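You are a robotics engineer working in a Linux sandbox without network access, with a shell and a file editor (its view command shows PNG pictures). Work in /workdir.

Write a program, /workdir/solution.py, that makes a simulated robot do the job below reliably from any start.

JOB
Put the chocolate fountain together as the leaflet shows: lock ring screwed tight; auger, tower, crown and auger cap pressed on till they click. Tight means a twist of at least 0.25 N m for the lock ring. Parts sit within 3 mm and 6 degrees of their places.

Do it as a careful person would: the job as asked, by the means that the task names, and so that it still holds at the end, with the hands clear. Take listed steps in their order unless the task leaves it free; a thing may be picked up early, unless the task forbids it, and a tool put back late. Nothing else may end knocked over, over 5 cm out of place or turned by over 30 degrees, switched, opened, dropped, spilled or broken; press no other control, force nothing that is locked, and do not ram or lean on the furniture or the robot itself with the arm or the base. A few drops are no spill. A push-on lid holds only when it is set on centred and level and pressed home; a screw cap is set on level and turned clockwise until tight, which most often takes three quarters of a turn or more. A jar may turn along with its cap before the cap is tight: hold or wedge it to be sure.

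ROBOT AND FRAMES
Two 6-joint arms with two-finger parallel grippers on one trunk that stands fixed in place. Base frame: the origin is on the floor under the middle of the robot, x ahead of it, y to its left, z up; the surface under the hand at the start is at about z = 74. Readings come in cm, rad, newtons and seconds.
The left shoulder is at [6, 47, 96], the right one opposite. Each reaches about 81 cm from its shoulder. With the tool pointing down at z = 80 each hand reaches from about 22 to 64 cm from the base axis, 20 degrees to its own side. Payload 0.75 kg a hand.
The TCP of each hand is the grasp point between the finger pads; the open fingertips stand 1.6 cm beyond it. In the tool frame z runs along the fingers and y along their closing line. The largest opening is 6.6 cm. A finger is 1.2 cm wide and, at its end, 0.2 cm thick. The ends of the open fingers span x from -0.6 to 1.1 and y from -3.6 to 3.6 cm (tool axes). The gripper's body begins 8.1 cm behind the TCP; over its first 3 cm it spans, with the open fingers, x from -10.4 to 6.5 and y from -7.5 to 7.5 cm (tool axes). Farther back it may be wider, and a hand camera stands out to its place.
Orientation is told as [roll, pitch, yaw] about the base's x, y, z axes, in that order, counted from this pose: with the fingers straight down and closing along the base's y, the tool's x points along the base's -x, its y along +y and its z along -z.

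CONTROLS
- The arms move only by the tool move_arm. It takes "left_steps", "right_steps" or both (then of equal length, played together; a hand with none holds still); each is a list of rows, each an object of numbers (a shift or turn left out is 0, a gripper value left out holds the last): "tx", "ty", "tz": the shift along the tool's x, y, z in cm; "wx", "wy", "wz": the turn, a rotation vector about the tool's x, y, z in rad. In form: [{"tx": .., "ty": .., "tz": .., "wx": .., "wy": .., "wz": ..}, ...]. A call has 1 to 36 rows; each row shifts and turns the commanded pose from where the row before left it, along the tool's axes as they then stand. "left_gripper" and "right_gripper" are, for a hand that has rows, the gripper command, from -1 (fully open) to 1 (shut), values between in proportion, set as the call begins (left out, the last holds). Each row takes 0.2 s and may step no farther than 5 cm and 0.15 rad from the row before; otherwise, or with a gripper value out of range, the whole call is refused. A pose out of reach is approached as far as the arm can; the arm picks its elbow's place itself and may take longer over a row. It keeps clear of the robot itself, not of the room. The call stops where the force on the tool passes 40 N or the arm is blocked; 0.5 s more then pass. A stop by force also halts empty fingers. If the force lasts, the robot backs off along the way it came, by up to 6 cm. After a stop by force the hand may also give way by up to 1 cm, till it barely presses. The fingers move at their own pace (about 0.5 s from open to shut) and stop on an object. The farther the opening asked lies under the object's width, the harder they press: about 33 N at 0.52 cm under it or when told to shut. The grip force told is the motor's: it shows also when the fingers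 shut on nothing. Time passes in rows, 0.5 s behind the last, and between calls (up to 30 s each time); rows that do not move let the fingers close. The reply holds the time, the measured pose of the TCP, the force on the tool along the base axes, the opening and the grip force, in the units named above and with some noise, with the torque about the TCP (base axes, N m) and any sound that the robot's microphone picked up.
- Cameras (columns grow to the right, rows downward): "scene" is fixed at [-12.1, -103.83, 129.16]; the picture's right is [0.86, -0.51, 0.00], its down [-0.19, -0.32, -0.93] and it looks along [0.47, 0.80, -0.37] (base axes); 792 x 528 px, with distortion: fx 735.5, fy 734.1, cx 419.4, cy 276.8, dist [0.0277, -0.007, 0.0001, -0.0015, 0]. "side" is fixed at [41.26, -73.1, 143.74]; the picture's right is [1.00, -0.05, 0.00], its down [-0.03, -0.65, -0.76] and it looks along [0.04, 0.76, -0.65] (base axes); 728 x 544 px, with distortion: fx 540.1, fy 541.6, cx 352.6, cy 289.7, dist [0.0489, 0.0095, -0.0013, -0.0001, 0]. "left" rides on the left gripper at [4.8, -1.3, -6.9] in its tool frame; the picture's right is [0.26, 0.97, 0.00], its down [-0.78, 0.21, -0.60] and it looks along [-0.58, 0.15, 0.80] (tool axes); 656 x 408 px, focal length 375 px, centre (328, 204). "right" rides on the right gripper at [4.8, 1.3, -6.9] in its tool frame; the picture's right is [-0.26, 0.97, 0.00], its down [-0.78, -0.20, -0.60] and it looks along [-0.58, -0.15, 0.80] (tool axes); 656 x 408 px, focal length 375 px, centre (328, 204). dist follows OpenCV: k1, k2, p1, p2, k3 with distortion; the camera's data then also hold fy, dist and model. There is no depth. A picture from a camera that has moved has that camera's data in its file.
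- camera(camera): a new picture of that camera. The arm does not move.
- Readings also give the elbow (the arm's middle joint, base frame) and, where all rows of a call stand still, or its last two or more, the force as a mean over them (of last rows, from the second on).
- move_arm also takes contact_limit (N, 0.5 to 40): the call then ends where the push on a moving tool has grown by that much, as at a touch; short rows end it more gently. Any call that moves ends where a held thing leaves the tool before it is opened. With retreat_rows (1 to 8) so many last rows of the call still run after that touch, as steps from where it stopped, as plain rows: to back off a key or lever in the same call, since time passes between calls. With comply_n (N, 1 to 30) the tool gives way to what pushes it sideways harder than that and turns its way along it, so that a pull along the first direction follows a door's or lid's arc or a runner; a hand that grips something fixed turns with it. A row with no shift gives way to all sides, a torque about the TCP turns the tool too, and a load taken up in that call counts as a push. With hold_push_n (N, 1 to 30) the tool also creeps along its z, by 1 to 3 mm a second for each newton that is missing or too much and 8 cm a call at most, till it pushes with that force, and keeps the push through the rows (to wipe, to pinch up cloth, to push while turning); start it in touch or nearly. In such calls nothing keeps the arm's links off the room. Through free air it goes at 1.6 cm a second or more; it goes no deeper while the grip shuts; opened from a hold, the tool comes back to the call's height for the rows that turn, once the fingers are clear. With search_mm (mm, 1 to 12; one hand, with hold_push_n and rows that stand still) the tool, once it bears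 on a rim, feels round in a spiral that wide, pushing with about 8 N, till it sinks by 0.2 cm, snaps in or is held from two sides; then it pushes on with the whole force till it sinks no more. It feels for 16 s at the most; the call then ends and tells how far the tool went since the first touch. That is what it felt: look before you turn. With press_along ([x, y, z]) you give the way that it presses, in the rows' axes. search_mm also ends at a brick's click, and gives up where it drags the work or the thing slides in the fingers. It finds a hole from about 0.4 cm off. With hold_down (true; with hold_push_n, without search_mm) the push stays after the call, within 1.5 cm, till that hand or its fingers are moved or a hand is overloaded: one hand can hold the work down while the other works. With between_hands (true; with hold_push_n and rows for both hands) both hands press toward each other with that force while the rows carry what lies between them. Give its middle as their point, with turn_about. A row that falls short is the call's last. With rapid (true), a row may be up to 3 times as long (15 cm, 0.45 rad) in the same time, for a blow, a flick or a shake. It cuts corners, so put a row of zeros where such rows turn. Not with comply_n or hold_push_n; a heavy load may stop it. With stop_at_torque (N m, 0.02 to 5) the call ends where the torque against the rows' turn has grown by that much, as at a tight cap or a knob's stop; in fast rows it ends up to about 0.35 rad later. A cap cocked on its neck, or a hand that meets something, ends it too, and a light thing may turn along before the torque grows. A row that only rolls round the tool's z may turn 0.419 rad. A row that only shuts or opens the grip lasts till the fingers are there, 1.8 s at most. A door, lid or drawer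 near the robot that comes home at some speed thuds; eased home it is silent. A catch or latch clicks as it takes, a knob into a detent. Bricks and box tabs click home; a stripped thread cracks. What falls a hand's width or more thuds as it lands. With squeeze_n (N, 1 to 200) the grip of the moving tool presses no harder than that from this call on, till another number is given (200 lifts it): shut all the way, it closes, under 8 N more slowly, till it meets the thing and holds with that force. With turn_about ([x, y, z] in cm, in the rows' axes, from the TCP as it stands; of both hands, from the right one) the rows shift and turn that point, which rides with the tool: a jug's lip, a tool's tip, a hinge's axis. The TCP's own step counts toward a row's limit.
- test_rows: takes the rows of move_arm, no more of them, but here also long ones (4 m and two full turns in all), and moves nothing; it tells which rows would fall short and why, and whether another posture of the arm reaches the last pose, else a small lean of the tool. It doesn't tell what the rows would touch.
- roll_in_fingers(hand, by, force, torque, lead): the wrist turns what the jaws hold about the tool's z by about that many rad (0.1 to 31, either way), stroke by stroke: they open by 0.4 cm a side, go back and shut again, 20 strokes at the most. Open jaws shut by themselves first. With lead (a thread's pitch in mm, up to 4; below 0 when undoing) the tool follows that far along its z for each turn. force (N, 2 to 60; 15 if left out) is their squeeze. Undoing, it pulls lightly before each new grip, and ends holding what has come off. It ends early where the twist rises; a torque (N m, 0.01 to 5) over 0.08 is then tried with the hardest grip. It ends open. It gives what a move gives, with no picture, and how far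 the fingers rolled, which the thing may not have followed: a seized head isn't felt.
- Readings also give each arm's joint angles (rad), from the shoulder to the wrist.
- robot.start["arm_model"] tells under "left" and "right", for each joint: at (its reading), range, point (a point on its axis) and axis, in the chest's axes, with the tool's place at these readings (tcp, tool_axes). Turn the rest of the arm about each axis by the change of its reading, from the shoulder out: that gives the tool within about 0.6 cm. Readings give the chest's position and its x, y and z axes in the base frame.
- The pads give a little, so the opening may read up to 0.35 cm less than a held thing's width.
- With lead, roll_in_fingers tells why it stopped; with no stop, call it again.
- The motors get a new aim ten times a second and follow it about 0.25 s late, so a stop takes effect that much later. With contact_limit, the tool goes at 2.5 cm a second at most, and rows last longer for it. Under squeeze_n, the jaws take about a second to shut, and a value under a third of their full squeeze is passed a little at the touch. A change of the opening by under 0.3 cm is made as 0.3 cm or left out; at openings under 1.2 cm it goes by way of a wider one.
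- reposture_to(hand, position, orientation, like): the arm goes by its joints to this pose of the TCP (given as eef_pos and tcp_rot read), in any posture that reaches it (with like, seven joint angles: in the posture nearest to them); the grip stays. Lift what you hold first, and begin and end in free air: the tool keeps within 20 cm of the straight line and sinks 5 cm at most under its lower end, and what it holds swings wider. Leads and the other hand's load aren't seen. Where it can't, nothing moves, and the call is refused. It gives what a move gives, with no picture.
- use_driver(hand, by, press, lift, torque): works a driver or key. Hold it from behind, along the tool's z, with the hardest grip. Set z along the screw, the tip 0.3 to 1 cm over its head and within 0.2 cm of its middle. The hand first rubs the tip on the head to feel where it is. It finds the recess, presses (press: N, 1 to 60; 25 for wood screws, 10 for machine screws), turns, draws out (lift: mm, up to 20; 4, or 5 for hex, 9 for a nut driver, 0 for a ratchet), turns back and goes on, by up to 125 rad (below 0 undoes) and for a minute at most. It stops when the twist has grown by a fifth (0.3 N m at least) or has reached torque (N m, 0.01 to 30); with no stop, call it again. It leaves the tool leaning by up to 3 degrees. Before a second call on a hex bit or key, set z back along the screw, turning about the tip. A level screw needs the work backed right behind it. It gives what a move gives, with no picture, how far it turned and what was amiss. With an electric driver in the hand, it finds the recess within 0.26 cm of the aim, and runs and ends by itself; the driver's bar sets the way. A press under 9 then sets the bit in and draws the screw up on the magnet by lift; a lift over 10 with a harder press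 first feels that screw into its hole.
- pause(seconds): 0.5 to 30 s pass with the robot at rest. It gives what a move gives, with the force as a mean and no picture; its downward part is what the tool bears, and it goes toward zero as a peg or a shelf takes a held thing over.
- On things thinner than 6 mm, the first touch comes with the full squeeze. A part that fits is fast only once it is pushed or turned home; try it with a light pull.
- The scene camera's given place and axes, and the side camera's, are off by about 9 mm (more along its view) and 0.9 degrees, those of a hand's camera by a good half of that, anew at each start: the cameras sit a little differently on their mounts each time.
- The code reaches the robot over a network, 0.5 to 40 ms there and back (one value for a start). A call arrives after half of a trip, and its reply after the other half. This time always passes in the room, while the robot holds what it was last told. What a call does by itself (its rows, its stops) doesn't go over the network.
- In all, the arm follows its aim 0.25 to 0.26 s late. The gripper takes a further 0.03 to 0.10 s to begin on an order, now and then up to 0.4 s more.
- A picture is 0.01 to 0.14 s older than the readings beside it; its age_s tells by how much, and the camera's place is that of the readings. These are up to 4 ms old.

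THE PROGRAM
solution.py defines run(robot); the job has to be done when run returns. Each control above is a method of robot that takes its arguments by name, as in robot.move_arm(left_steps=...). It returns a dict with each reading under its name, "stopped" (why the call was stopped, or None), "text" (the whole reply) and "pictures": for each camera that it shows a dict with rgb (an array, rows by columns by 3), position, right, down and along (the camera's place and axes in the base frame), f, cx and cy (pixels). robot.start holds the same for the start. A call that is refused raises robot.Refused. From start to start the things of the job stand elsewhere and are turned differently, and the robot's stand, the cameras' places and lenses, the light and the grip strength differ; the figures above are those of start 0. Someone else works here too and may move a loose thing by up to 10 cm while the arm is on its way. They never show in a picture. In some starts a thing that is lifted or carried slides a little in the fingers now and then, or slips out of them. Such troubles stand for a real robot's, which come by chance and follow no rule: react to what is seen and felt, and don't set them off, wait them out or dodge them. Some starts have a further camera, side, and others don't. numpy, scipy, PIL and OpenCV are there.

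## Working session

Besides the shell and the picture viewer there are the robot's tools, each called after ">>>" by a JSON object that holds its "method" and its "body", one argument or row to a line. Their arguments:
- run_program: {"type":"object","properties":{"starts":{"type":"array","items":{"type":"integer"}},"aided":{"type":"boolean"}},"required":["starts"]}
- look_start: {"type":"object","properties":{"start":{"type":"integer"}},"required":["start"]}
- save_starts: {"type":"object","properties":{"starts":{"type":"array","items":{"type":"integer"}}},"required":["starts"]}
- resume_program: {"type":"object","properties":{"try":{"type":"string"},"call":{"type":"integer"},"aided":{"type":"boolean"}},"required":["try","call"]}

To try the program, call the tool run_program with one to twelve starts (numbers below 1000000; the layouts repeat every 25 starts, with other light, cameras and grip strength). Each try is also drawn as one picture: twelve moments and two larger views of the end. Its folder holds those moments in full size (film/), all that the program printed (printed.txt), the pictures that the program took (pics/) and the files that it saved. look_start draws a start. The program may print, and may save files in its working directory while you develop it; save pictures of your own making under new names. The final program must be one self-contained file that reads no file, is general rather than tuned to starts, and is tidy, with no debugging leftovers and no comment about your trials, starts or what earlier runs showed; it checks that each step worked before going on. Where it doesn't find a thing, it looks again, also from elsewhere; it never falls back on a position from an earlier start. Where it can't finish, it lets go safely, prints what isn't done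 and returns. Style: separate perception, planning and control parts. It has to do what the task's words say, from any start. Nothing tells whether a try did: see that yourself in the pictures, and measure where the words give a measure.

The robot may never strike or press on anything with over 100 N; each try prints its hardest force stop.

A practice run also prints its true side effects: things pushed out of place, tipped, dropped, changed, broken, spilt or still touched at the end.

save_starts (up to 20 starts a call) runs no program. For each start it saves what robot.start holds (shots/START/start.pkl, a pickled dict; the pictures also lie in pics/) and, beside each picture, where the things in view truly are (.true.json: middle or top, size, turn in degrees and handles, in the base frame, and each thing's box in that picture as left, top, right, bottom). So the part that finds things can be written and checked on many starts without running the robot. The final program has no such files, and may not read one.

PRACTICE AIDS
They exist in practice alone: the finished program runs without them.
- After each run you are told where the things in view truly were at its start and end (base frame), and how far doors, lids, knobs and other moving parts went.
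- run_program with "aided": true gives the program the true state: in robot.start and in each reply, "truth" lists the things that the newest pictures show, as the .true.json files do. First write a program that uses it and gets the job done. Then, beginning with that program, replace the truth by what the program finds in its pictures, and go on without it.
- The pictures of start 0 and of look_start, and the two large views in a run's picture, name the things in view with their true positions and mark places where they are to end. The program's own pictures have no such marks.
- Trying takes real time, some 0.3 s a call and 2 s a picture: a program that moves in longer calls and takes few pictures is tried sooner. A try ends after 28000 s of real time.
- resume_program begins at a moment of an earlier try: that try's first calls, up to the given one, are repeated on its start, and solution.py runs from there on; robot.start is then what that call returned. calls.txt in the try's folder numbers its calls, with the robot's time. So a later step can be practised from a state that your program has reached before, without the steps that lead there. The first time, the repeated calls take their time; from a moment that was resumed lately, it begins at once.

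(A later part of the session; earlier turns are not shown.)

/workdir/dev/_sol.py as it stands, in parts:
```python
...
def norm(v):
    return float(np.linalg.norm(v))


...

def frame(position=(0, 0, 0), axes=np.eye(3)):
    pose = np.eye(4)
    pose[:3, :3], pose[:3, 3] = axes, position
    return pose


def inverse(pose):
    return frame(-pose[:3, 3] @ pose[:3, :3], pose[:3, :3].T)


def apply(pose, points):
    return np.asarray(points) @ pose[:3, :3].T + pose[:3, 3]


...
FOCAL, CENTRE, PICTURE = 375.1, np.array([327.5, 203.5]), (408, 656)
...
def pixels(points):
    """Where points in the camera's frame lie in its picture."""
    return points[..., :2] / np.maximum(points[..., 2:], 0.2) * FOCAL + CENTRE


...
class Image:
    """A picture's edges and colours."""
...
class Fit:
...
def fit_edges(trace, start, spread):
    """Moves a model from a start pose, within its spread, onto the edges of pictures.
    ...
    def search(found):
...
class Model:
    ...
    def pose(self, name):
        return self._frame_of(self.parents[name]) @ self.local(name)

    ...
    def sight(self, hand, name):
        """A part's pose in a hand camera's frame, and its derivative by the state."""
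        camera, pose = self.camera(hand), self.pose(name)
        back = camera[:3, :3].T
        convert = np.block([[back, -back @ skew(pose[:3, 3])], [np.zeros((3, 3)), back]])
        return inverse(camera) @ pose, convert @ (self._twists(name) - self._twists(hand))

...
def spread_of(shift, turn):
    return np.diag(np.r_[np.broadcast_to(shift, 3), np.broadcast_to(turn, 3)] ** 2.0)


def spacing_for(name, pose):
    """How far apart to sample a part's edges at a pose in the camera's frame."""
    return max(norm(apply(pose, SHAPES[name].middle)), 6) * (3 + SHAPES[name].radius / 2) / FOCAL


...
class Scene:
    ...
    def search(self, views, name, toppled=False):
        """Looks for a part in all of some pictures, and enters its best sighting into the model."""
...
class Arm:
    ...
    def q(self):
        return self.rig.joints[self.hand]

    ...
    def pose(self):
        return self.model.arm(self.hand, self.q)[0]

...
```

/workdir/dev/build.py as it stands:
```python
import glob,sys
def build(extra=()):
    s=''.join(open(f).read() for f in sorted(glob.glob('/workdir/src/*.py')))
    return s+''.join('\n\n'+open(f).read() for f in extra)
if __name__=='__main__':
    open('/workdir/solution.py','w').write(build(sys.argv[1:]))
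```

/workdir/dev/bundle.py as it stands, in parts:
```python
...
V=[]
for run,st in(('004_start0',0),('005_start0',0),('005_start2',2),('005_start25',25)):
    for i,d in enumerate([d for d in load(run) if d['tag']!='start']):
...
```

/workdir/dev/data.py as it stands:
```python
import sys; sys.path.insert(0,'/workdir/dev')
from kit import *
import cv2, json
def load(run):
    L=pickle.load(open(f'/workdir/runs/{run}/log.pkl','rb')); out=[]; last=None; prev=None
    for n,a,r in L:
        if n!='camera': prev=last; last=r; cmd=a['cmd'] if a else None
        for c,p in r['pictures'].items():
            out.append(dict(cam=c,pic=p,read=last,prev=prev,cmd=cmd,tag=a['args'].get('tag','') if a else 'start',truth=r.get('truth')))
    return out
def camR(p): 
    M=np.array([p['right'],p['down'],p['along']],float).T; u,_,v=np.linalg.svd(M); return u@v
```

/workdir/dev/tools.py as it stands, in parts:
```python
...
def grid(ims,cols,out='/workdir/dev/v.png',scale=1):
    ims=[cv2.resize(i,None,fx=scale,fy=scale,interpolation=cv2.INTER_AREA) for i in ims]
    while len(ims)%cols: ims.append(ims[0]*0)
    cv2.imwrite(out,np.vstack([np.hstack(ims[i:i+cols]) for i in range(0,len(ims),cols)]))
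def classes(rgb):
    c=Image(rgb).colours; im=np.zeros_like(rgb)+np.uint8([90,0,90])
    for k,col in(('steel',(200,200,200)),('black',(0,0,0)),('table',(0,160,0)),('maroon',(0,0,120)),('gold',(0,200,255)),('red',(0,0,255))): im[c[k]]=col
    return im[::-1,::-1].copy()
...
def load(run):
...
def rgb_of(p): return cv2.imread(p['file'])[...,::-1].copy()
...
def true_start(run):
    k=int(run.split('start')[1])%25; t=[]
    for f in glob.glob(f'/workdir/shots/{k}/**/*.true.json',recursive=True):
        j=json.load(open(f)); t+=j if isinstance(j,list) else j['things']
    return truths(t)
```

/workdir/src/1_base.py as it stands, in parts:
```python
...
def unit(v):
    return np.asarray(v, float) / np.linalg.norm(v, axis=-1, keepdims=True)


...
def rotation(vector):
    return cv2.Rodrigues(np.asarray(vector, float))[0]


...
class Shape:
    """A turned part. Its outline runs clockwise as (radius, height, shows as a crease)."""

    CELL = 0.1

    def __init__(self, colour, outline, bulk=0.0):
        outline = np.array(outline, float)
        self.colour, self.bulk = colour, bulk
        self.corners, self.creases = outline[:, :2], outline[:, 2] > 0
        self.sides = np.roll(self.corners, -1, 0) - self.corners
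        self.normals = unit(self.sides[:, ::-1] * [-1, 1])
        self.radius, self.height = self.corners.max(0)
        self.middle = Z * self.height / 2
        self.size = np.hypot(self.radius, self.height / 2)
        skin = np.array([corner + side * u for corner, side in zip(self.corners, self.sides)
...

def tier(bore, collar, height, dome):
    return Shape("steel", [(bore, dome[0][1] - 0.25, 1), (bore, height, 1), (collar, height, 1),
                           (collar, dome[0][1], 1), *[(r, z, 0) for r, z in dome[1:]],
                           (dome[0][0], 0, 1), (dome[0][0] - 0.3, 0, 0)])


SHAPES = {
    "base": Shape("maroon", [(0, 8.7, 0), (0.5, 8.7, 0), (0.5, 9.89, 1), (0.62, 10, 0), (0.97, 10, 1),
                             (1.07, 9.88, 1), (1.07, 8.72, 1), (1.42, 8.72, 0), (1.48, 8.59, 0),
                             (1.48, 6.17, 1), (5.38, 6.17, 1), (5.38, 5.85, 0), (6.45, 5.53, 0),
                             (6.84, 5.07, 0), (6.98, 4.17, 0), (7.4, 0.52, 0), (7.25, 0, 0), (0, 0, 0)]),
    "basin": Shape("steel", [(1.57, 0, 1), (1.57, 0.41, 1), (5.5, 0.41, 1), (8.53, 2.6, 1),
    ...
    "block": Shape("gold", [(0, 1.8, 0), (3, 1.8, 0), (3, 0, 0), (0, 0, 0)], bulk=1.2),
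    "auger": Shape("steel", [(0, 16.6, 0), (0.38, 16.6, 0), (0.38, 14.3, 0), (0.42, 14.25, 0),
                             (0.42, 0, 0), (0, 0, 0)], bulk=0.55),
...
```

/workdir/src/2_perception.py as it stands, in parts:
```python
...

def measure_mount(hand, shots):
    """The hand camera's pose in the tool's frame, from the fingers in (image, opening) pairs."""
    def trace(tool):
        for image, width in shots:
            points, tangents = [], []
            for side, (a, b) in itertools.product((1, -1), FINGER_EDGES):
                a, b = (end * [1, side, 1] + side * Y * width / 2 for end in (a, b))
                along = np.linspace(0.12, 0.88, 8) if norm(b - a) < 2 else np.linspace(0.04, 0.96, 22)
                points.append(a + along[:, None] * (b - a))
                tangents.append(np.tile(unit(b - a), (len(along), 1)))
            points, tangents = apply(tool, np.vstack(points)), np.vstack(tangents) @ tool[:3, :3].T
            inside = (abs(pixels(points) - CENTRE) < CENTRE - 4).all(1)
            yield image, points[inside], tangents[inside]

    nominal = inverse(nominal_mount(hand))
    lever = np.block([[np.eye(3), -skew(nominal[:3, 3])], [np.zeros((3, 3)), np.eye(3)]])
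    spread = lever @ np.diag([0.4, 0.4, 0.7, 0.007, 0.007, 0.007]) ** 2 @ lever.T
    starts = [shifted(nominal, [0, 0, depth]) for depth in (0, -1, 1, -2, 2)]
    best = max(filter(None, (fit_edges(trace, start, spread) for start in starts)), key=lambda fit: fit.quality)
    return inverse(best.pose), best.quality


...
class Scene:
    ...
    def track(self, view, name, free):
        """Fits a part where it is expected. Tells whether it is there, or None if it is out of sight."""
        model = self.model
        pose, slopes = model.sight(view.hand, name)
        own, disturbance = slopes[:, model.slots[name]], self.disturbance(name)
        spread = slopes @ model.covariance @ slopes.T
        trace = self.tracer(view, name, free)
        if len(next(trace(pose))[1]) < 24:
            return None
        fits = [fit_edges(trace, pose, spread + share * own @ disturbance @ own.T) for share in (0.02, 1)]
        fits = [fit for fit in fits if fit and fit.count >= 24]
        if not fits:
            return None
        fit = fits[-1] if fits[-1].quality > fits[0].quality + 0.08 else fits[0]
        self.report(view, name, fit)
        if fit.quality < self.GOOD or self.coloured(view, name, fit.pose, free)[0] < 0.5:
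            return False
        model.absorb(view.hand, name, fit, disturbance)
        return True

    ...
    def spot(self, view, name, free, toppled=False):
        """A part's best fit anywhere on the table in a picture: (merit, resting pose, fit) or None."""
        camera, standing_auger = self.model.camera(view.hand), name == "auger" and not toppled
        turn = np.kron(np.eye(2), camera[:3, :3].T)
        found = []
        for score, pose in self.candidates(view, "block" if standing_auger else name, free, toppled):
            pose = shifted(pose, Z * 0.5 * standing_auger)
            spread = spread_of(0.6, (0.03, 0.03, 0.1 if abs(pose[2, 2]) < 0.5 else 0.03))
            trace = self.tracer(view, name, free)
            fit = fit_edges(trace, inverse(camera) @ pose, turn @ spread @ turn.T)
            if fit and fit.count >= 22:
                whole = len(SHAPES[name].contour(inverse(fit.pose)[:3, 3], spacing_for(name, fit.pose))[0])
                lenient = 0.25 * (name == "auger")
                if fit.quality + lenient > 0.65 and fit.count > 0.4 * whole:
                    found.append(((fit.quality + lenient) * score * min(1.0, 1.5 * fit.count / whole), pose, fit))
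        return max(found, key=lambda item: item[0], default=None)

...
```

View /workdir/dev/v.png

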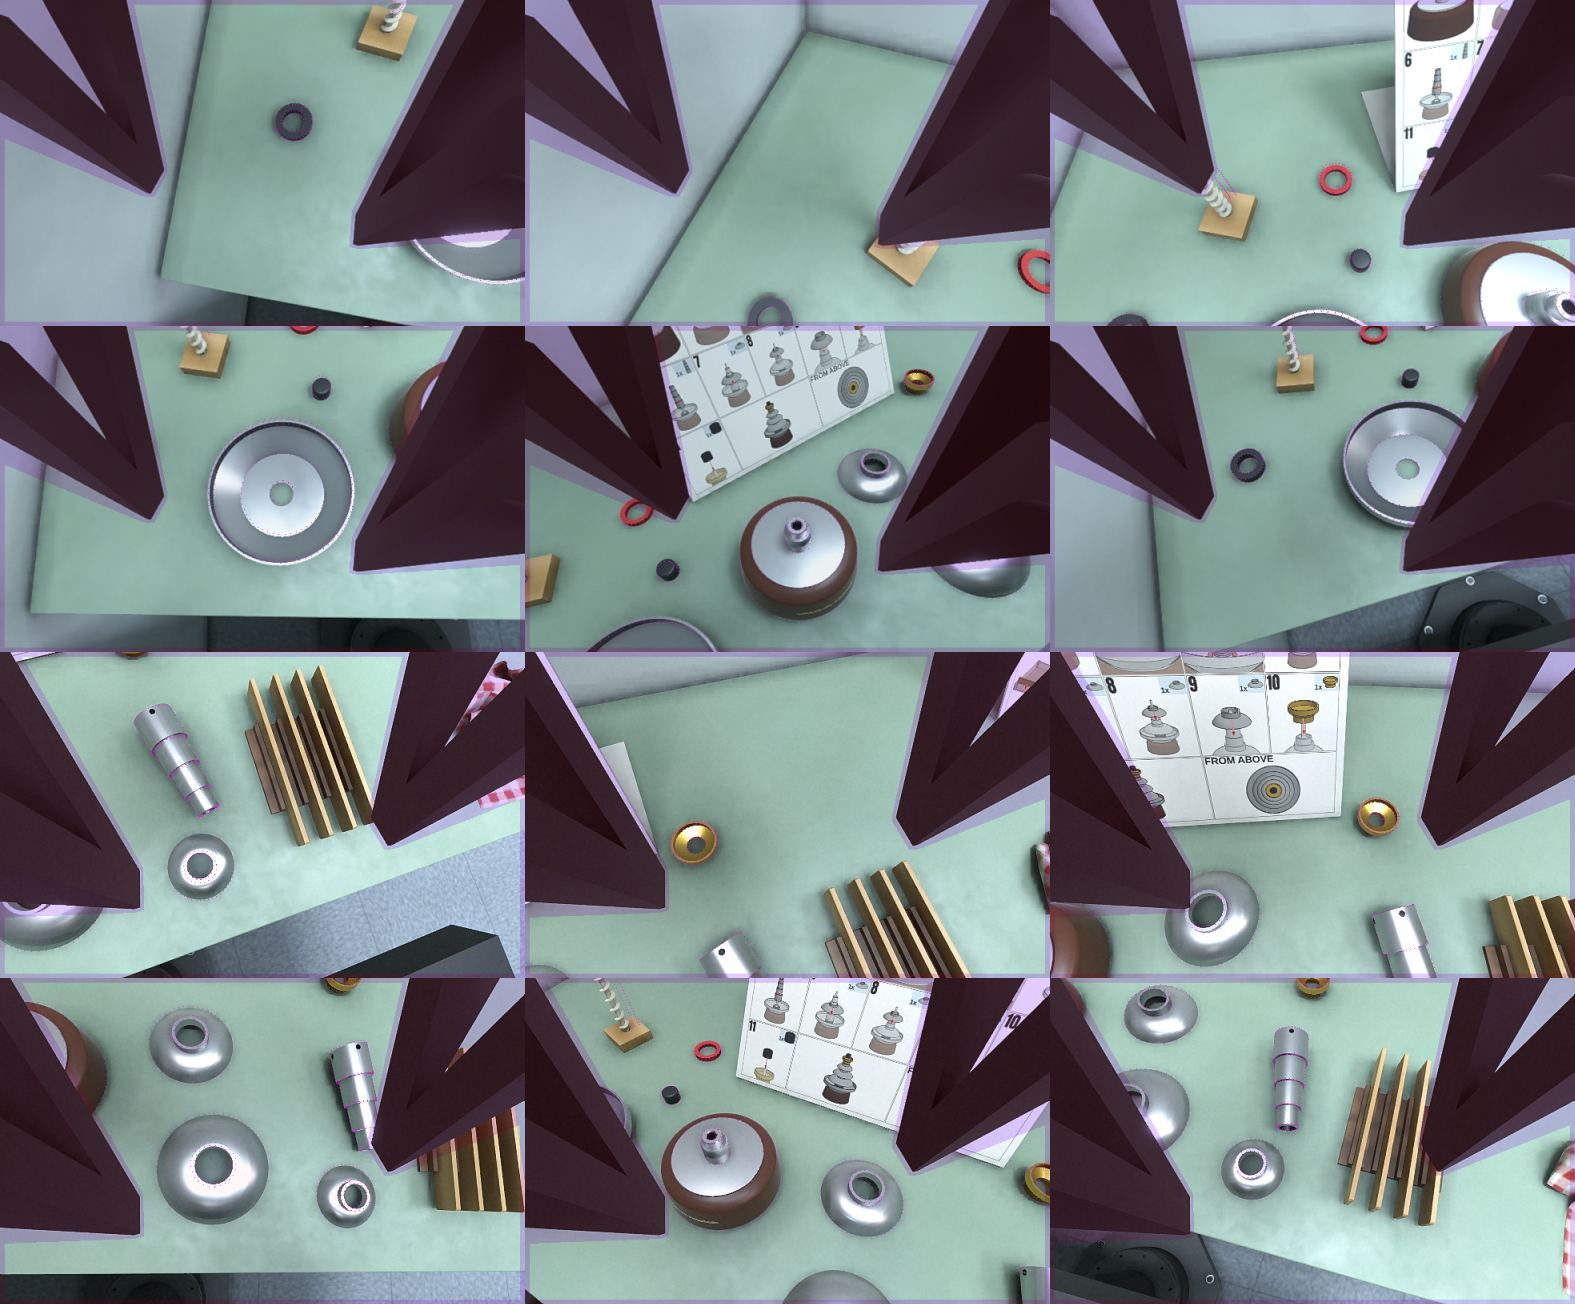

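View /workdir/dev/v2.png

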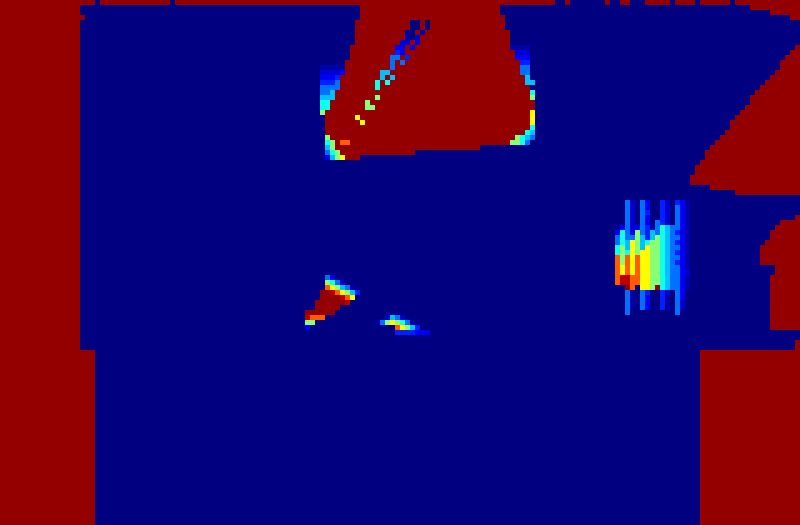

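```bash
cd /workdir/dev; cat t3.py | head -30; cat > a1.py <<'EOF'
from tools import *
# crops of the auger from close views of earlier runs
import re
out=[]
for run in ['005_start0','005_start2','006_start0','007_start0','004_start0']:
    T=true_start(run)['auger']
    for f in sorted(glob.glob(f'/workdir/runs/{run}/pics/*.json')):
        if 'true' in f or not re.search('left|right',f): continue
        j=json.load(open(f)); 
        if 'position' not in j: continue
        cam=frame(j['position'],np.array([j['right'],j['down'],j['along']]).T)
        p=apply(inverse(cam)@T,[[0,0,0],[0,0,8],[0,0,16.6]]); uv=pixels(p)
        if p[:,2].min()>1 and (abs(uv-CENTRE)<CENTRE).all(1).sum()>=2: out.append((norm(p[1]),f,uv.round()))
out.sort(key=lambda t:t[0])
for o in out[:10]: print(round(o[0]),o[1][14:],o[2].ravel())
grid([cv2.imread(o[1].replace('.json','.png'))[::-1,::-1] for o in out[:4]],2)
EOF
python a1.py
```

```text
from tools import *
import data
run=sys.argv[1]; D=data.load(run); start=D[0]['read']; W=truths(D[0]['truth'])
chains={h:Chain(h,start) for h in HANDS}; sc=Scene(chains); m=sc.model
for h in HANDS: m.mounts[h],q=measure_mount(h,[(Image(d['pic']['rgb']),d['read'][h+'_width']) for d in D if d['cam']==h and d['tag']=='finger'][0:3:2])
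rep=[]
sc.report=lambda v,n,f: rep.append(f'{n[:5]}:{f.quality:.2f}/{f.count}')
ims=[]
for i,d in enumerate([d for d in D if d['tag']=='calib']):
    t=time.time(); v=View(d['cam'],Image(d['pic']['rgb']),rq(chains,d['read']),{h:d['read'][h+'_width'] for h in HANDS}); rep.clear()
    seen=sc.study(v,search=[n for n in SHAPES if n not in m.parents and n!='auger'])
    print(i,d['cam'][0],round(time.time()-t,1),' '.join(rep))
    ims.append(overlay(sc,v,d['pic']['rgb']))
for n in m.parents: print(n,m.pose(n)[:3,3]-W[n][:3,3],m.pose(n)[:3,2]-W[n][:3,2])
for h in HANDS: s=m.state[m.slots[h]]; print(np.degrees(s[:6]),s[6:9],np.degrees(s[9:11]),s[11:14],np.degrees(s[14:17]))
grid(ims[:4]+ims[22:27],3)
12 004_start0/pics/029_left.json [327. 174. 302. 382. 237. 938.]
16 004_start0/pics/033_left.json [ 397. -104.  368.   64.  330.  282.]
18 004_start0/pics/031_left.json [338. 123. 313. 273. 276. 492.]
20 004_start0/pics/037_left.json [334.  59. 336. 105. 340. 205.]
29 005_start2/pics/015_left.json [149. 155. 103. 174.   7. 214.]
29 005_start2/pics/008_left.json [149. 155. 103. 174.   7. 215.]
29 005_start2/pics/011_left.json [149. 155. 103. 174.   7. 214.]
29 005_start2/pics/013_left.json [148. 155. 103. 174.   7. 214.]
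29 005_start2/pics/006_left.json [147. 157. 101. 177.   5. 218.]
29 005_start2/pics/040_left.json [167. 240. 133. 302.  65. 424.]
```

View /workdir/dev/v.png

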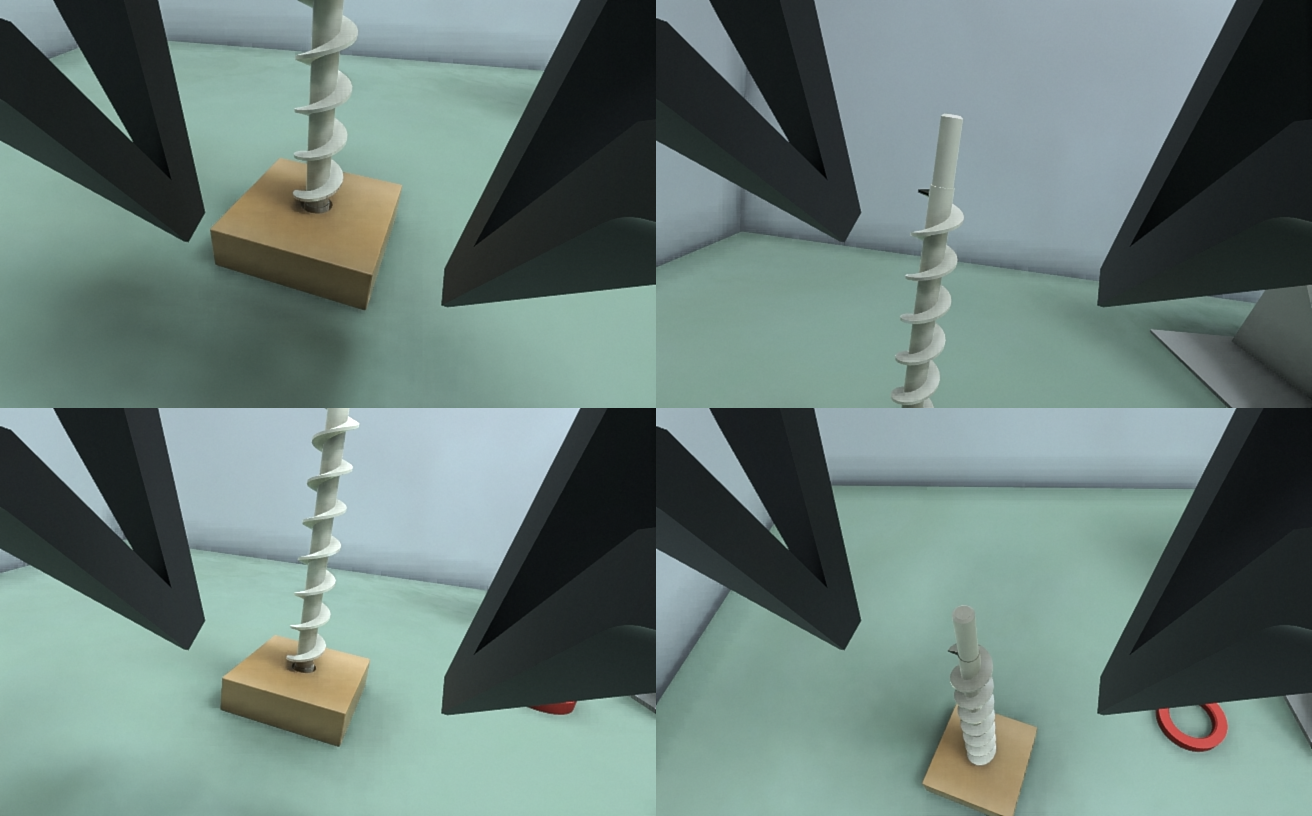

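```bash
cd /workdir; python - <<'EOF'
s=open('src/1_base.py').read()
s=s.replace('''    CELL = 0.1

    def __init__(self, colour, outline, bulk=0.0):''','''    CELL = 0.1
    PHASES = (0.0,)

    def __init__(self, colour, outline, bulk=0.0):''')
s=s.replace('''def tier(bore, collar, height, dome):''','''class Auger(Shape):
    """A shaft with a right-handed flight. How it is turned about its axis is tried out at each sight."""

    PHASES = np.arange(6) * np.pi / 3
    SHAFT, RIM, PITCH, THICKNESS, SPAN = 0.42, 0.97, 1.55, 0.12, (1.7, 14.2)

    def contour(self, eye, spacing):
        points, tangents = super().contour(eye, spacing)
        slope = self.PITCH / (2 * np.pi)
        angle = np.arange(*np.divide(self.SPAN, slope), 1.5 * spacing / self.RIM)
        outward = np.c_[np.cos(angle), np.sin(angle), 0 * angle]
        rim, onward = self.RIM * outward + slope * angle[:, None] * Z, np.cross(Z, outward) * self.RIM + slope * Z
        upper = (((eye - rim) * outward).sum(1) > 0) != (((eye - rim) * np.cross(outward, onward)).sum(1) > 0)
        rim[:, 2] += self.THICKNESS * (upper - 0.5)
        aside = abs(rim @ unit(np.cross(Z, eye) + 1e-9)) > self.SHAFT + 0.05
        return np.vstack([points, rim[aside]]), np.vstack([tangents, unit(onward[aside])])

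    def hides(self, points, eye, skip):
        path = points[:, None] + unit(eye - points)[:, None] * np.arange(0.25, 3.5, 0.2)[:, None]
        turns = np.floor(path[..., 2] / self.PITCH - np.unwrap(np.arctan2(path[..., 1], path[..., 0])) / (2 * np.pi))
        within = ((np.hypot(path[..., 0], path[..., 1]) < self.RIM)
                  & (path[..., 2] > self.SPAN[0]) & (path[..., 2] < self.SPAN[1]))
        crossing = (turns[:, 1:] != turns[:, :-1]) & within[:, 1:] & within[:, :-1]
        return super().hides(points, eye, skip) | crossing.any(1)


def tier(bore, collar, height, dome):''')
s=s.replace('"auger": Shape("steel"','"auger": Auger("steel"')
open('src/1_base.py','w').write(s)
EOF
cd dev; cat > a2.py <<'EOF'
from tools import *
run='004_start0'; T=true_start(run)['auger']; A=SHAPES['auger']
shots=[]
for n in ('029','033','031','037'):
    j=json.load(open(f'/workdir/runs/{run}/pics/{n}_left.json')); rgb=cv2.imread(f'/workdir/runs/{run}/pics/{n}_left.png')[...,::-1].copy()
    cam=frame(j['position'],np.array([j['right'],j['down'],j['along']]).T); shots.append([Image(rgb),inverse(cam)@T,rgb,cam])
def tr(im):
    def trace(pose):
        eye=inverse(pose)[:3,3]; p,t=A.contour(eye,spacing_for('auger',pose)); q=apply(pose,p)
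        k=(abs(pixels(q)-CENTRE)<CENTRE-3).all(1)&(q[:,2]>1)&(p[:,2]>1.5); k[k]=~A.hides(p[k],eye,.15)
        yield im,q[k],t[k]@pose[:3,:3].T
    return trace
def best(im,pose,s,rot):
    fs=[]
    for ph in np.arange(12)*np.pi/6:
        p=pose@frame(axes=rotation(ph*Z)); turn=np.kron(np.eye(2),p[:3,:3])
        f=fit_edges(tr(im),p,turn@spread_of(s,(rot,rot,.3))@turn.T)
        if f: fs.append(f)
    return max(fs,key=lambda f:f.quality)
for s in shots:
    f=best(s[0],s[1],1.2,.03); s[1]=f.pose; print(f.quality,f.count)
for pitch in (1.4,1.45,1.5,1.55,1.6,1.65):
    for rim in (.9,.97,1.03):
        Auger.PITCH,Auger.RIM=pitch,rim
        fs=[best(s[0],s[1],.4,.02) for s in shots]
        print(pitch,rim,np.round([f.quality for f in fs],2),np.round([np.linalg.norm(apply(f.pose,[0,0,8])) for f in fs],1))
print([np.linalg.norm(s[3][:3,3]-apply(T,[0,0,8])) for s in shots])
EOF
time python a2.py
```

```text
0.6217616580310881 193
0.6176470588235294 272
0.6007751937984496 258
0.7536231884057971 138
1.4 0.9 [0.6  0.59 0.55 0.7 ] [12.1 15.5 16.8 20.2]
1.4 0.97 [0.54 0.56 0.51 0.67] [12.3 15.7 16.9 20.6]
1.4 1.03 [0.5  0.55 0.49 0.62] [12.2 15.8 17.3 21.1]
1.45 0.9 [0.66 0.61 0.57 0.74] [12.1 15.3 16.8 20.1]
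1.45 0.97 [0.57 0.56 0.54 0.68] [12.2 15.5 17.  20.9]
1.45 1.03 [0.52 0.53 0.49 0.58] [12.1 15.7 17.  21.1]
1.5 0.9 [0.69 0.7  0.61 0.75] [12.1 15.2 16.3 20. ]
1.5 0.97 [0.61 0.6  0.56 0.72] [12.3 15.5 16.8 20.8]
1.5 1.03 [0.56 0.57 0.53 0.64] [12.2 15.5 17.1 21.4]
1.55 0.9 [0.75 0.78 0.7  0.77] [12.  15.3 16.5 20.1]
1.55 0.97 [0.61 0.63 0.62 0.79] [12.2 15.4 16.6 20.8]
1.55 1.03 [0.58 0.57 0.55 0.68] [12.4 15.4 16.8 21.5]
1.6 0.9 [0.84 0.84 0.83 0.79] [11.9 15.4 16.5 20. ]
1.6 0.97 [0.68 0.67 0.63 0.79] [12.2 15.6 16.7 20.8]
1.6 1.03 [0.59 0.56 0.58 0.74] [12.4 15.8 16.7 21.5]
1.65 0.9 [0.9  0.84 0.85 0.82] [11.9 15.7 16.9 20.1]
1.65 0.97 [0.78 0.75 0.7  0.81] [12.2 16.  17.  20.8]
1.65 1.03 [0.62 0.6  0.61 0.79] [12.3 15.7 17.  21.4]
[np.float64(12.41802721852388), np.float64(15.899952830118712), np.float64(17.681187742909124), np.float64(20.420935336071164)]
real	0m19.698s
user	0m38.528s
sys	0m0.106s
```

```bash
cd /workdir/dev; python - <<'EOF'
s=open('a2.py').read()
s=s.replace("for pitch in (1.4,1.45,1.5,1.55,1.6,1.65):","Auger.PITCH,Auger.RIM=1.65,.9\nfor s in shots: s[1]=best(s[0],s[1],.6,.02).pose\nfor pitch in (1.65,1.7,1.75,1.8):").replace("(.9,.97,1.03)","(.86,.89,.92,.95)")
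s+='''
Auger.PITCH,Auger.RIM=1.7,.92
ims=[]
for s in shots:
    f=best(s[0],s[1],.4,.02); im=cv2.resize(s[2][...,::-1],None,fx=3,fy=3,interpolation=cv2.INTER_CUBIC); uv=pixels(next(tr(s[0])(f.pose))[1])*3+1
    for u,v in uv: cv2.circle(im,(int(round(u)),int(round(v))),1,(255,0,255),-1)
    c=int(uv[:,0].mean()); ims.append(im[::-1,::-1][:,1968-c-200:1968-c+200])
grid(ims,4)
'''
open('a2.py','w').write(s)
EOF
python a2.py
```

```text
0.6217616580310881 193
0.6176470588235294 272
0.6007751937984496 258
0.7536231884057971 138
1.65 0.86 [0.86 0.8  0.86 0.75] [11.7 15.7 16.9 19.6]
1.65 0.89 [0.91 0.85 0.85 0.81] [11.8 15.7 16.9 19.8]
1.65 0.92 [0.89 0.84 0.84 0.82] [12.  15.7 17.  20.2]
1.65 0.95 [0.89 0.79 0.8  0.8 ] [12.1 15.7 17.1 20.5]
1.7 0.86 [0.77 0.76 0.8  0.68] [11.9 15.8 17.2 20.2]
1.7 0.89 [0.86 0.85 0.86 0.8 ] [12.  15.8 17.2 19.9]
1.7 0.92 [0.9  0.85 0.85 0.82] [12.1 15.9 17.4 20.2]
1.7 0.95 [0.89 0.83 0.85 0.81] [12.3 15.9 17.4 20.5]
1.75 0.86 [0.74 0.7  0.74 0.66] [12.1 15.7 17.4 19.6]
1.75 0.89 [0.78 0.74 0.78 0.75] [12.1 15.9 17.6 19.9]
1.75 0.92 [0.86 0.82 0.84 0.8 ] [12.2 16.  17.7 20.2]
1.75 0.95 [0.88 0.78 0.85 0.79] [12.4 16.  17.8 20.5]
1.8 0.86 [0.72 0.67 0.72 0.6 ] [12.1 15.8 17.7 19.7]
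1.8 0.89 [0.76 0.68 0.7  0.66] [12.1 15.7 17.7 19.9]
1.8 0.92 [0.74 0.68 0.71 0.75] [12.3 16.5 17.9 20.2]
1.8 0.95 [0.77 0.73 0.74 0.61] [12.5 16.2 18.  20.2]
[np.float64(12.41802721852388), np.float64(15.899952830118712), np.float64(17.681187742909124), np.float64(20.420935336071164)]
```

View /workdir/dev/v.png

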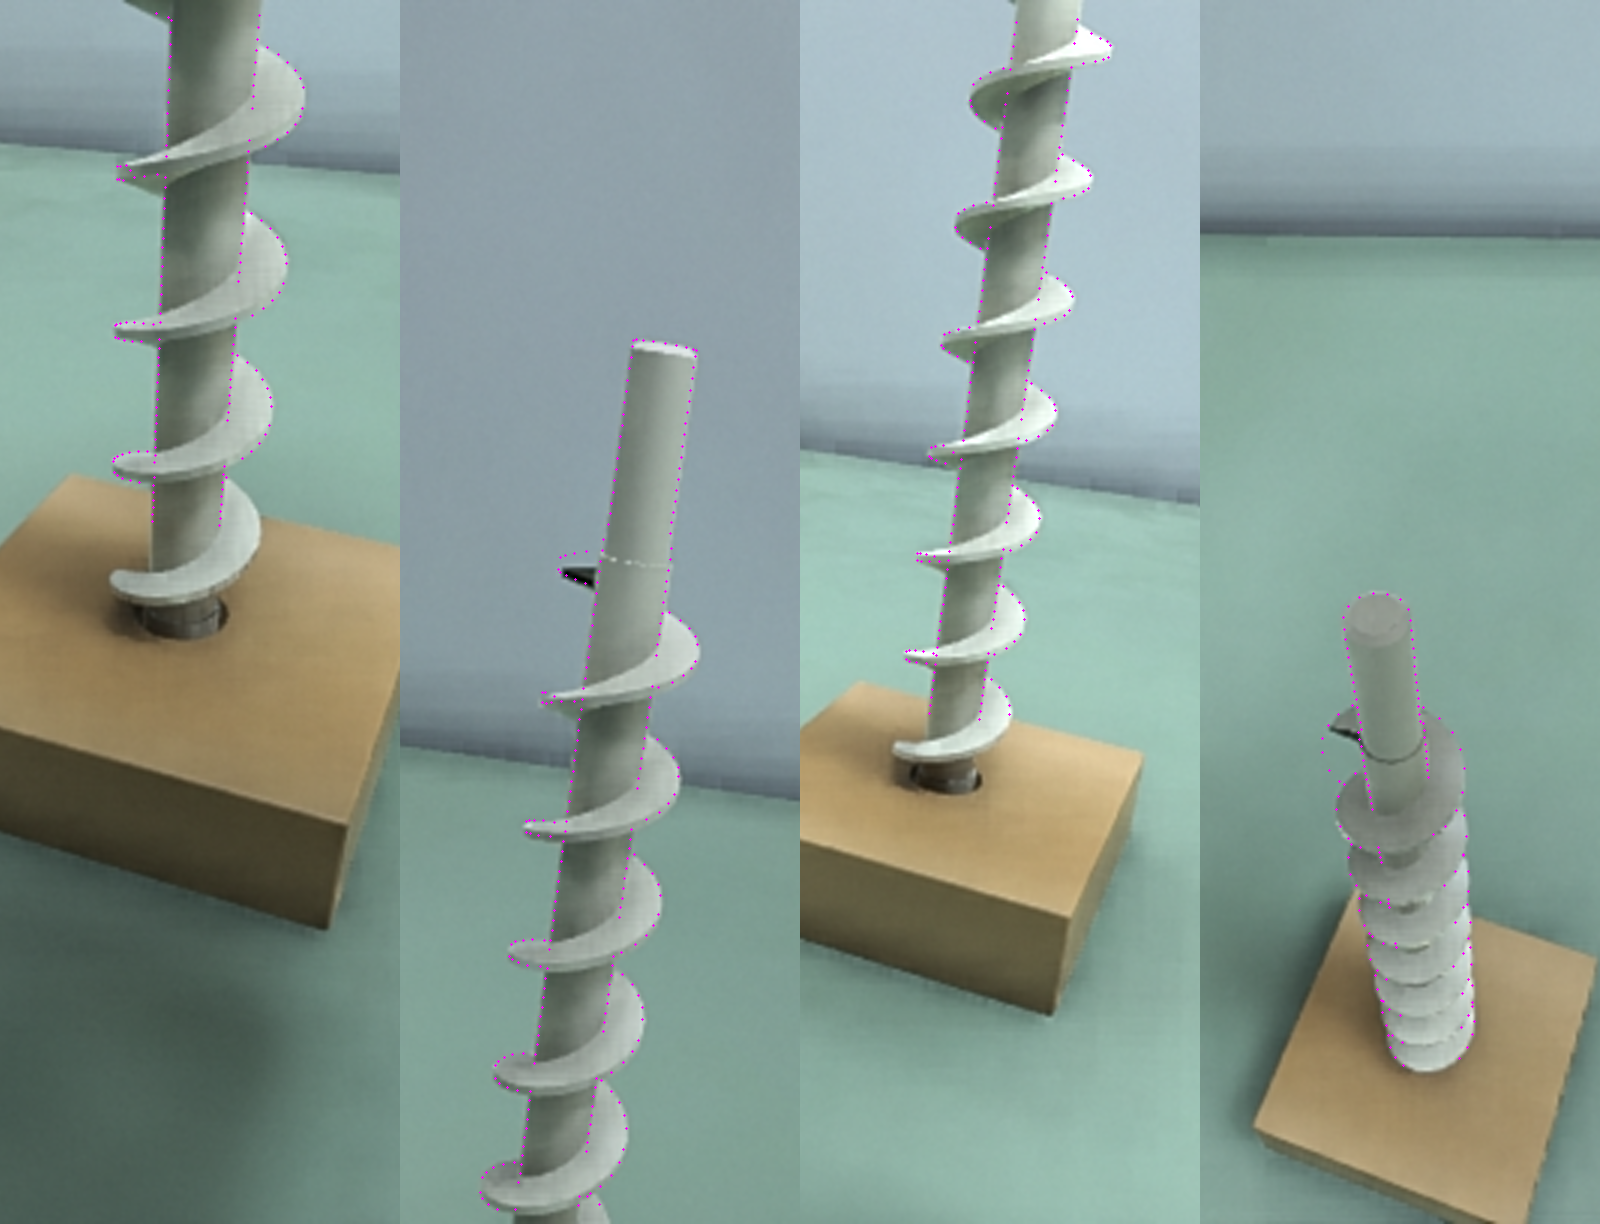

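```bash
cd /workdir; python - <<'EOF'
s=open('src/1_base.py').read()
s=s.replace("0.42, 0.97, 1.55, 0.12, (1.7, 14.2)","0.42, 0.95, 1.755, 0.12, (1.8, 14.1)")
open('src/1_base.py','w').write(s)
s=open('src/2_perception.py').read()
s=s.replace('''def measure_mount(hand, shots):''','''def fit_part(shape, trace, start, spread):
    """Like fit_edges, for a part whose turn about its own axis is unknown and of no interest."""
    if len(shape.PHASES) == 1:
        return fit_edges(trace, start, spread)
    spin = np.r_[0, 0, 0, start[:3, 2]]
    fits = [fit_edges(trace, start @ frame(axes=rotation(phase * Z)), spread + 0.3 ** 2 * np.outer(spin, spin))
            for phase in shape.PHASES]
    fit = max(filter(None, fits), key=lambda fit: fit.quality, default=None)
    if fit:
        spin = np.r_[0, 0, 0, fit.pose[:3, 2]]
        forget = np.eye(6) - np.outer(fit.information @ spin, spin) / (spin @ fit.information @ spin + 1)
        fit.information, fit.pull = forget @ fit.information, forget @ fit.pull
    return fit


def measure_mount(hand, shots):''')
s=s.replace("fits = [fit_edges(trace, pose, spread + share * own @ disturbance @ own.T) for share in (0.02, 1)]","fits = [fit_part(SHAPES[name], trace, pose, spread + share * own @ disturbance @ own.T) for share in (0.02, 1)]")
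s=s.replace("fit = fit_edges(trace, inverse(camera) @ pose, turn @ spread @ turn.T)","fit = fit_part(SHAPES[name], trace, inverse(camera) @ pose, turn @ spread @ turn.T)")
s=s.replace('''                lenient = 0.25 * (name == "auger")
                if fit.quality + lenient > 0.65 and fit.count > 0.4 * whole:
                    found.append(((fit.quality + lenient) * score * min(1.0, 1.5 * fit.count / whole), pose, fit))''','''                if fit.quality > 0.65 and fit.count > (0.15 if standing_auger else 0.4) * whole:
                    found.append((fit.quality * score * min(1.0, 1.5 * fit.count / whole), pose, fit))''')
open('src/2_perception.py','w').write(s)
EOF
cd dev; python t4.py 009_start0 009_start1 009_start2 009_start3; python - <<'EOF'
from tools import *
ims=[]
for run,k in (('009_start0',(3,4,5,9)),('009_start1',(3,4,9,11)),('009_start3',(3,4,9,10))):
    P=[r['pictures'][kw['camera']] for n,kw,r in load(run) if n=='camera']
    for i in k: rgb=rgb_of(P[i]); ims+=[rgb[::-1,::-1,::-1],classes(rgb)]
grid(ims,4,scale=.6)
EOF
```

```text
    [10] base spotted 0.88 0.90 186
    [3] basin spotted 0.83 0.93 283
    [9] large tier spotted 0.58 0.75 138
    [9] medium tier spotted 0.74 0.98 112
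    [9] small tier spotted 0.65 0.93 108
    [6] tower spotted 0.59 0.79 202
    [4] crown spotted 0.75 0.75 81
    [5] lock ring spotted 0.90 0.97 71
    [10] sealing ring spotted 0.79 0.79 56
    [4] auger cap spotted 0.88 1.00 23
    [10] auger spotted 0.63 0.89 54
009_start0 time 15.271590232849121 doubt set()
  base          [-0.3  -0.16 -0.01] 0.1
  basin         [-0.18 -0.14 -0.  ] 0.0
  large tier    [-0.38 -0.16 -0.05] 0.0
  medium tier   [-0.35 -0.2   0.05] 0.1
  small tier    [-0.5  -0.17  0.06] 0.0
  tower         [-0.45 -0.25 -0.  ] 1.5
  crown         [-0.46 -0.31 -0.  ] 0.0
  lock ring     [-0.07 -0.04 -0.  ] 0.0
  sealing ring  [-0.15 -0.25 -0.  ] 0.0
  auger cap     [-0.28 -0.12  0.  ] 0.0
  block         [-0.19 -0.11  0.  ] 0.0
  auger         [-0.22 -0.17  0.  ] 0.4
    [3] basin spotted 0.62 0.91 285
    [9] large tier spotted 0.61 0.76 130
    [4] medium tier spotted 0.71 0.91 90
    [11] small tier spotted 0.64 0.95 102
    [9] tower spotted 0.60 0.94 130
    [4] crown spotted 0.70 0.70 120
    [10] lock ring spotted 0.89 0.98 46
    [10] sealing ring spotted 0.77 0.77 62
    [1] auger cap spotted 0.85 1.00 27
    [5] auger spotted 0.81 0.82 119
009_start1 time 14.242746829986572 doubt set()
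  MISSING base
  basin         [ 0.92 -0.12  0.  ] 0.0
  large tier    [ 0.36 -0.19 -0.04] 0.0
  medium tier   [ 0.47 -0.54  0.05] 0.0
  small tier    [ 0.14 -0.28  0.05] 0.0
  tower         [ 0.33 -0.49 -0.08] 88.9
  crown         [ 0.67 -0.44 -0.  ] 0.0
  lock ring     [ 1.07 -0.62 -0.  ] 0.0
  sealing ring  [ 0.77 -0.54 -0.  ] 0.0
  auger cap     [ 1.19 -0.37 -0.  ] 0.0
  block         [ 1.08 -0.29  0.  ] 0.0
  auger         [ 1.08 -0.34 -0.  ] 0.2
    [4] base spotted 0.89 0.89 183
    [0] basin spotted 0.94 1.00 248
    [6] large tier spotted 0.62 0.94 101
    [10] medium tier spotted 0.71 0.99 101
    [11] small tier spotted 0.65 0.92 106
    [4] tower spotted 0.59 0.85 101
    [10] crown spotted 0.82 0.82 127
    [4] lock ring spotted 0.91 0.99 74
    [5] sealing ring spotted 0.81 0.81 59
    [4] auger cap spotted 0.88 1.00 24
    [5] auger spotted 0.78 0.83 122
009_start2 time 14.822977304458618 doubt set()
  base          [ 0.04  0.35 -0.01] 0.1
  basin         [-0.24  0.2   0.  ] 0.0
  large tier    [ 0.16  0.17 -0.05] 0.0
  medium tier   [0.16 0.28 0.05] 0.1
  small tier    [0.3  0.13 0.06] 0.0
  tower         [ 0.35  0.38 -0.11] 0.5
  crown         [-0.    0.17  0.  ] 0.0
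  lock ring     [-0.22  0.38  0.  ] 0.0
  sealing ring  [-0.22  0.42 -0.  ] 0.0
  auger cap     [-0.17  0.31  0.  ] 0.0
  block         [-0.3   0.36  0.  ] 0.0
  auger         [-0.31  0.3  -0.  ] 0.3
    [4] base spotted 0.76 0.87 194
    [3] basin spotted 0.80 0.88 281
    [9] large tier spotted 0.53 0.74 136
    [4] medium tier spotted 0.76 0.98 97
    [9] small tier spotted 0.62 0.92 106
    [11] tower spotted 0.57 0.85 175
    [4] crown spotted 0.65 0.65 84
    [10] lock ring spotted 0.88 0.97 58
    [3] sealing ring spotted 0.72 0.72 65
    [1] auger cap spotted 0.84 1.00 28
    [5] auger spotted 0.60 0.74 104
009_start3 time 13.711382389068604 doubt set()
  base          [ 0.31  0.02 -0.  ] 0.0
  basin         [ 0.28  0.01 -0.  ] 0.0
  large tier    [ 0.33 -0.14 -0.05] 0.0
  medium tier   [ 0.38 -0.08  0.05] 0.0
  small tier    [ 0.38 -0.11  0.05] 0.0
  tower         [ 0.36 -0.08 -0.06] 0.3
  crown         [ 0.46 -0.13 -0.  ] 0.0
  lock ring     [ 0.36  0.   -0.01] 0.0
  sealing ring  [0.33 0.1  0.  ] 0.0
  auger cap     [ 0.28  0.08 -0.  ] 0.0
  block         [0.15 0.06 0.  ] 0.0
  auger         [0.18 0.01 0.  ] 0.2
```

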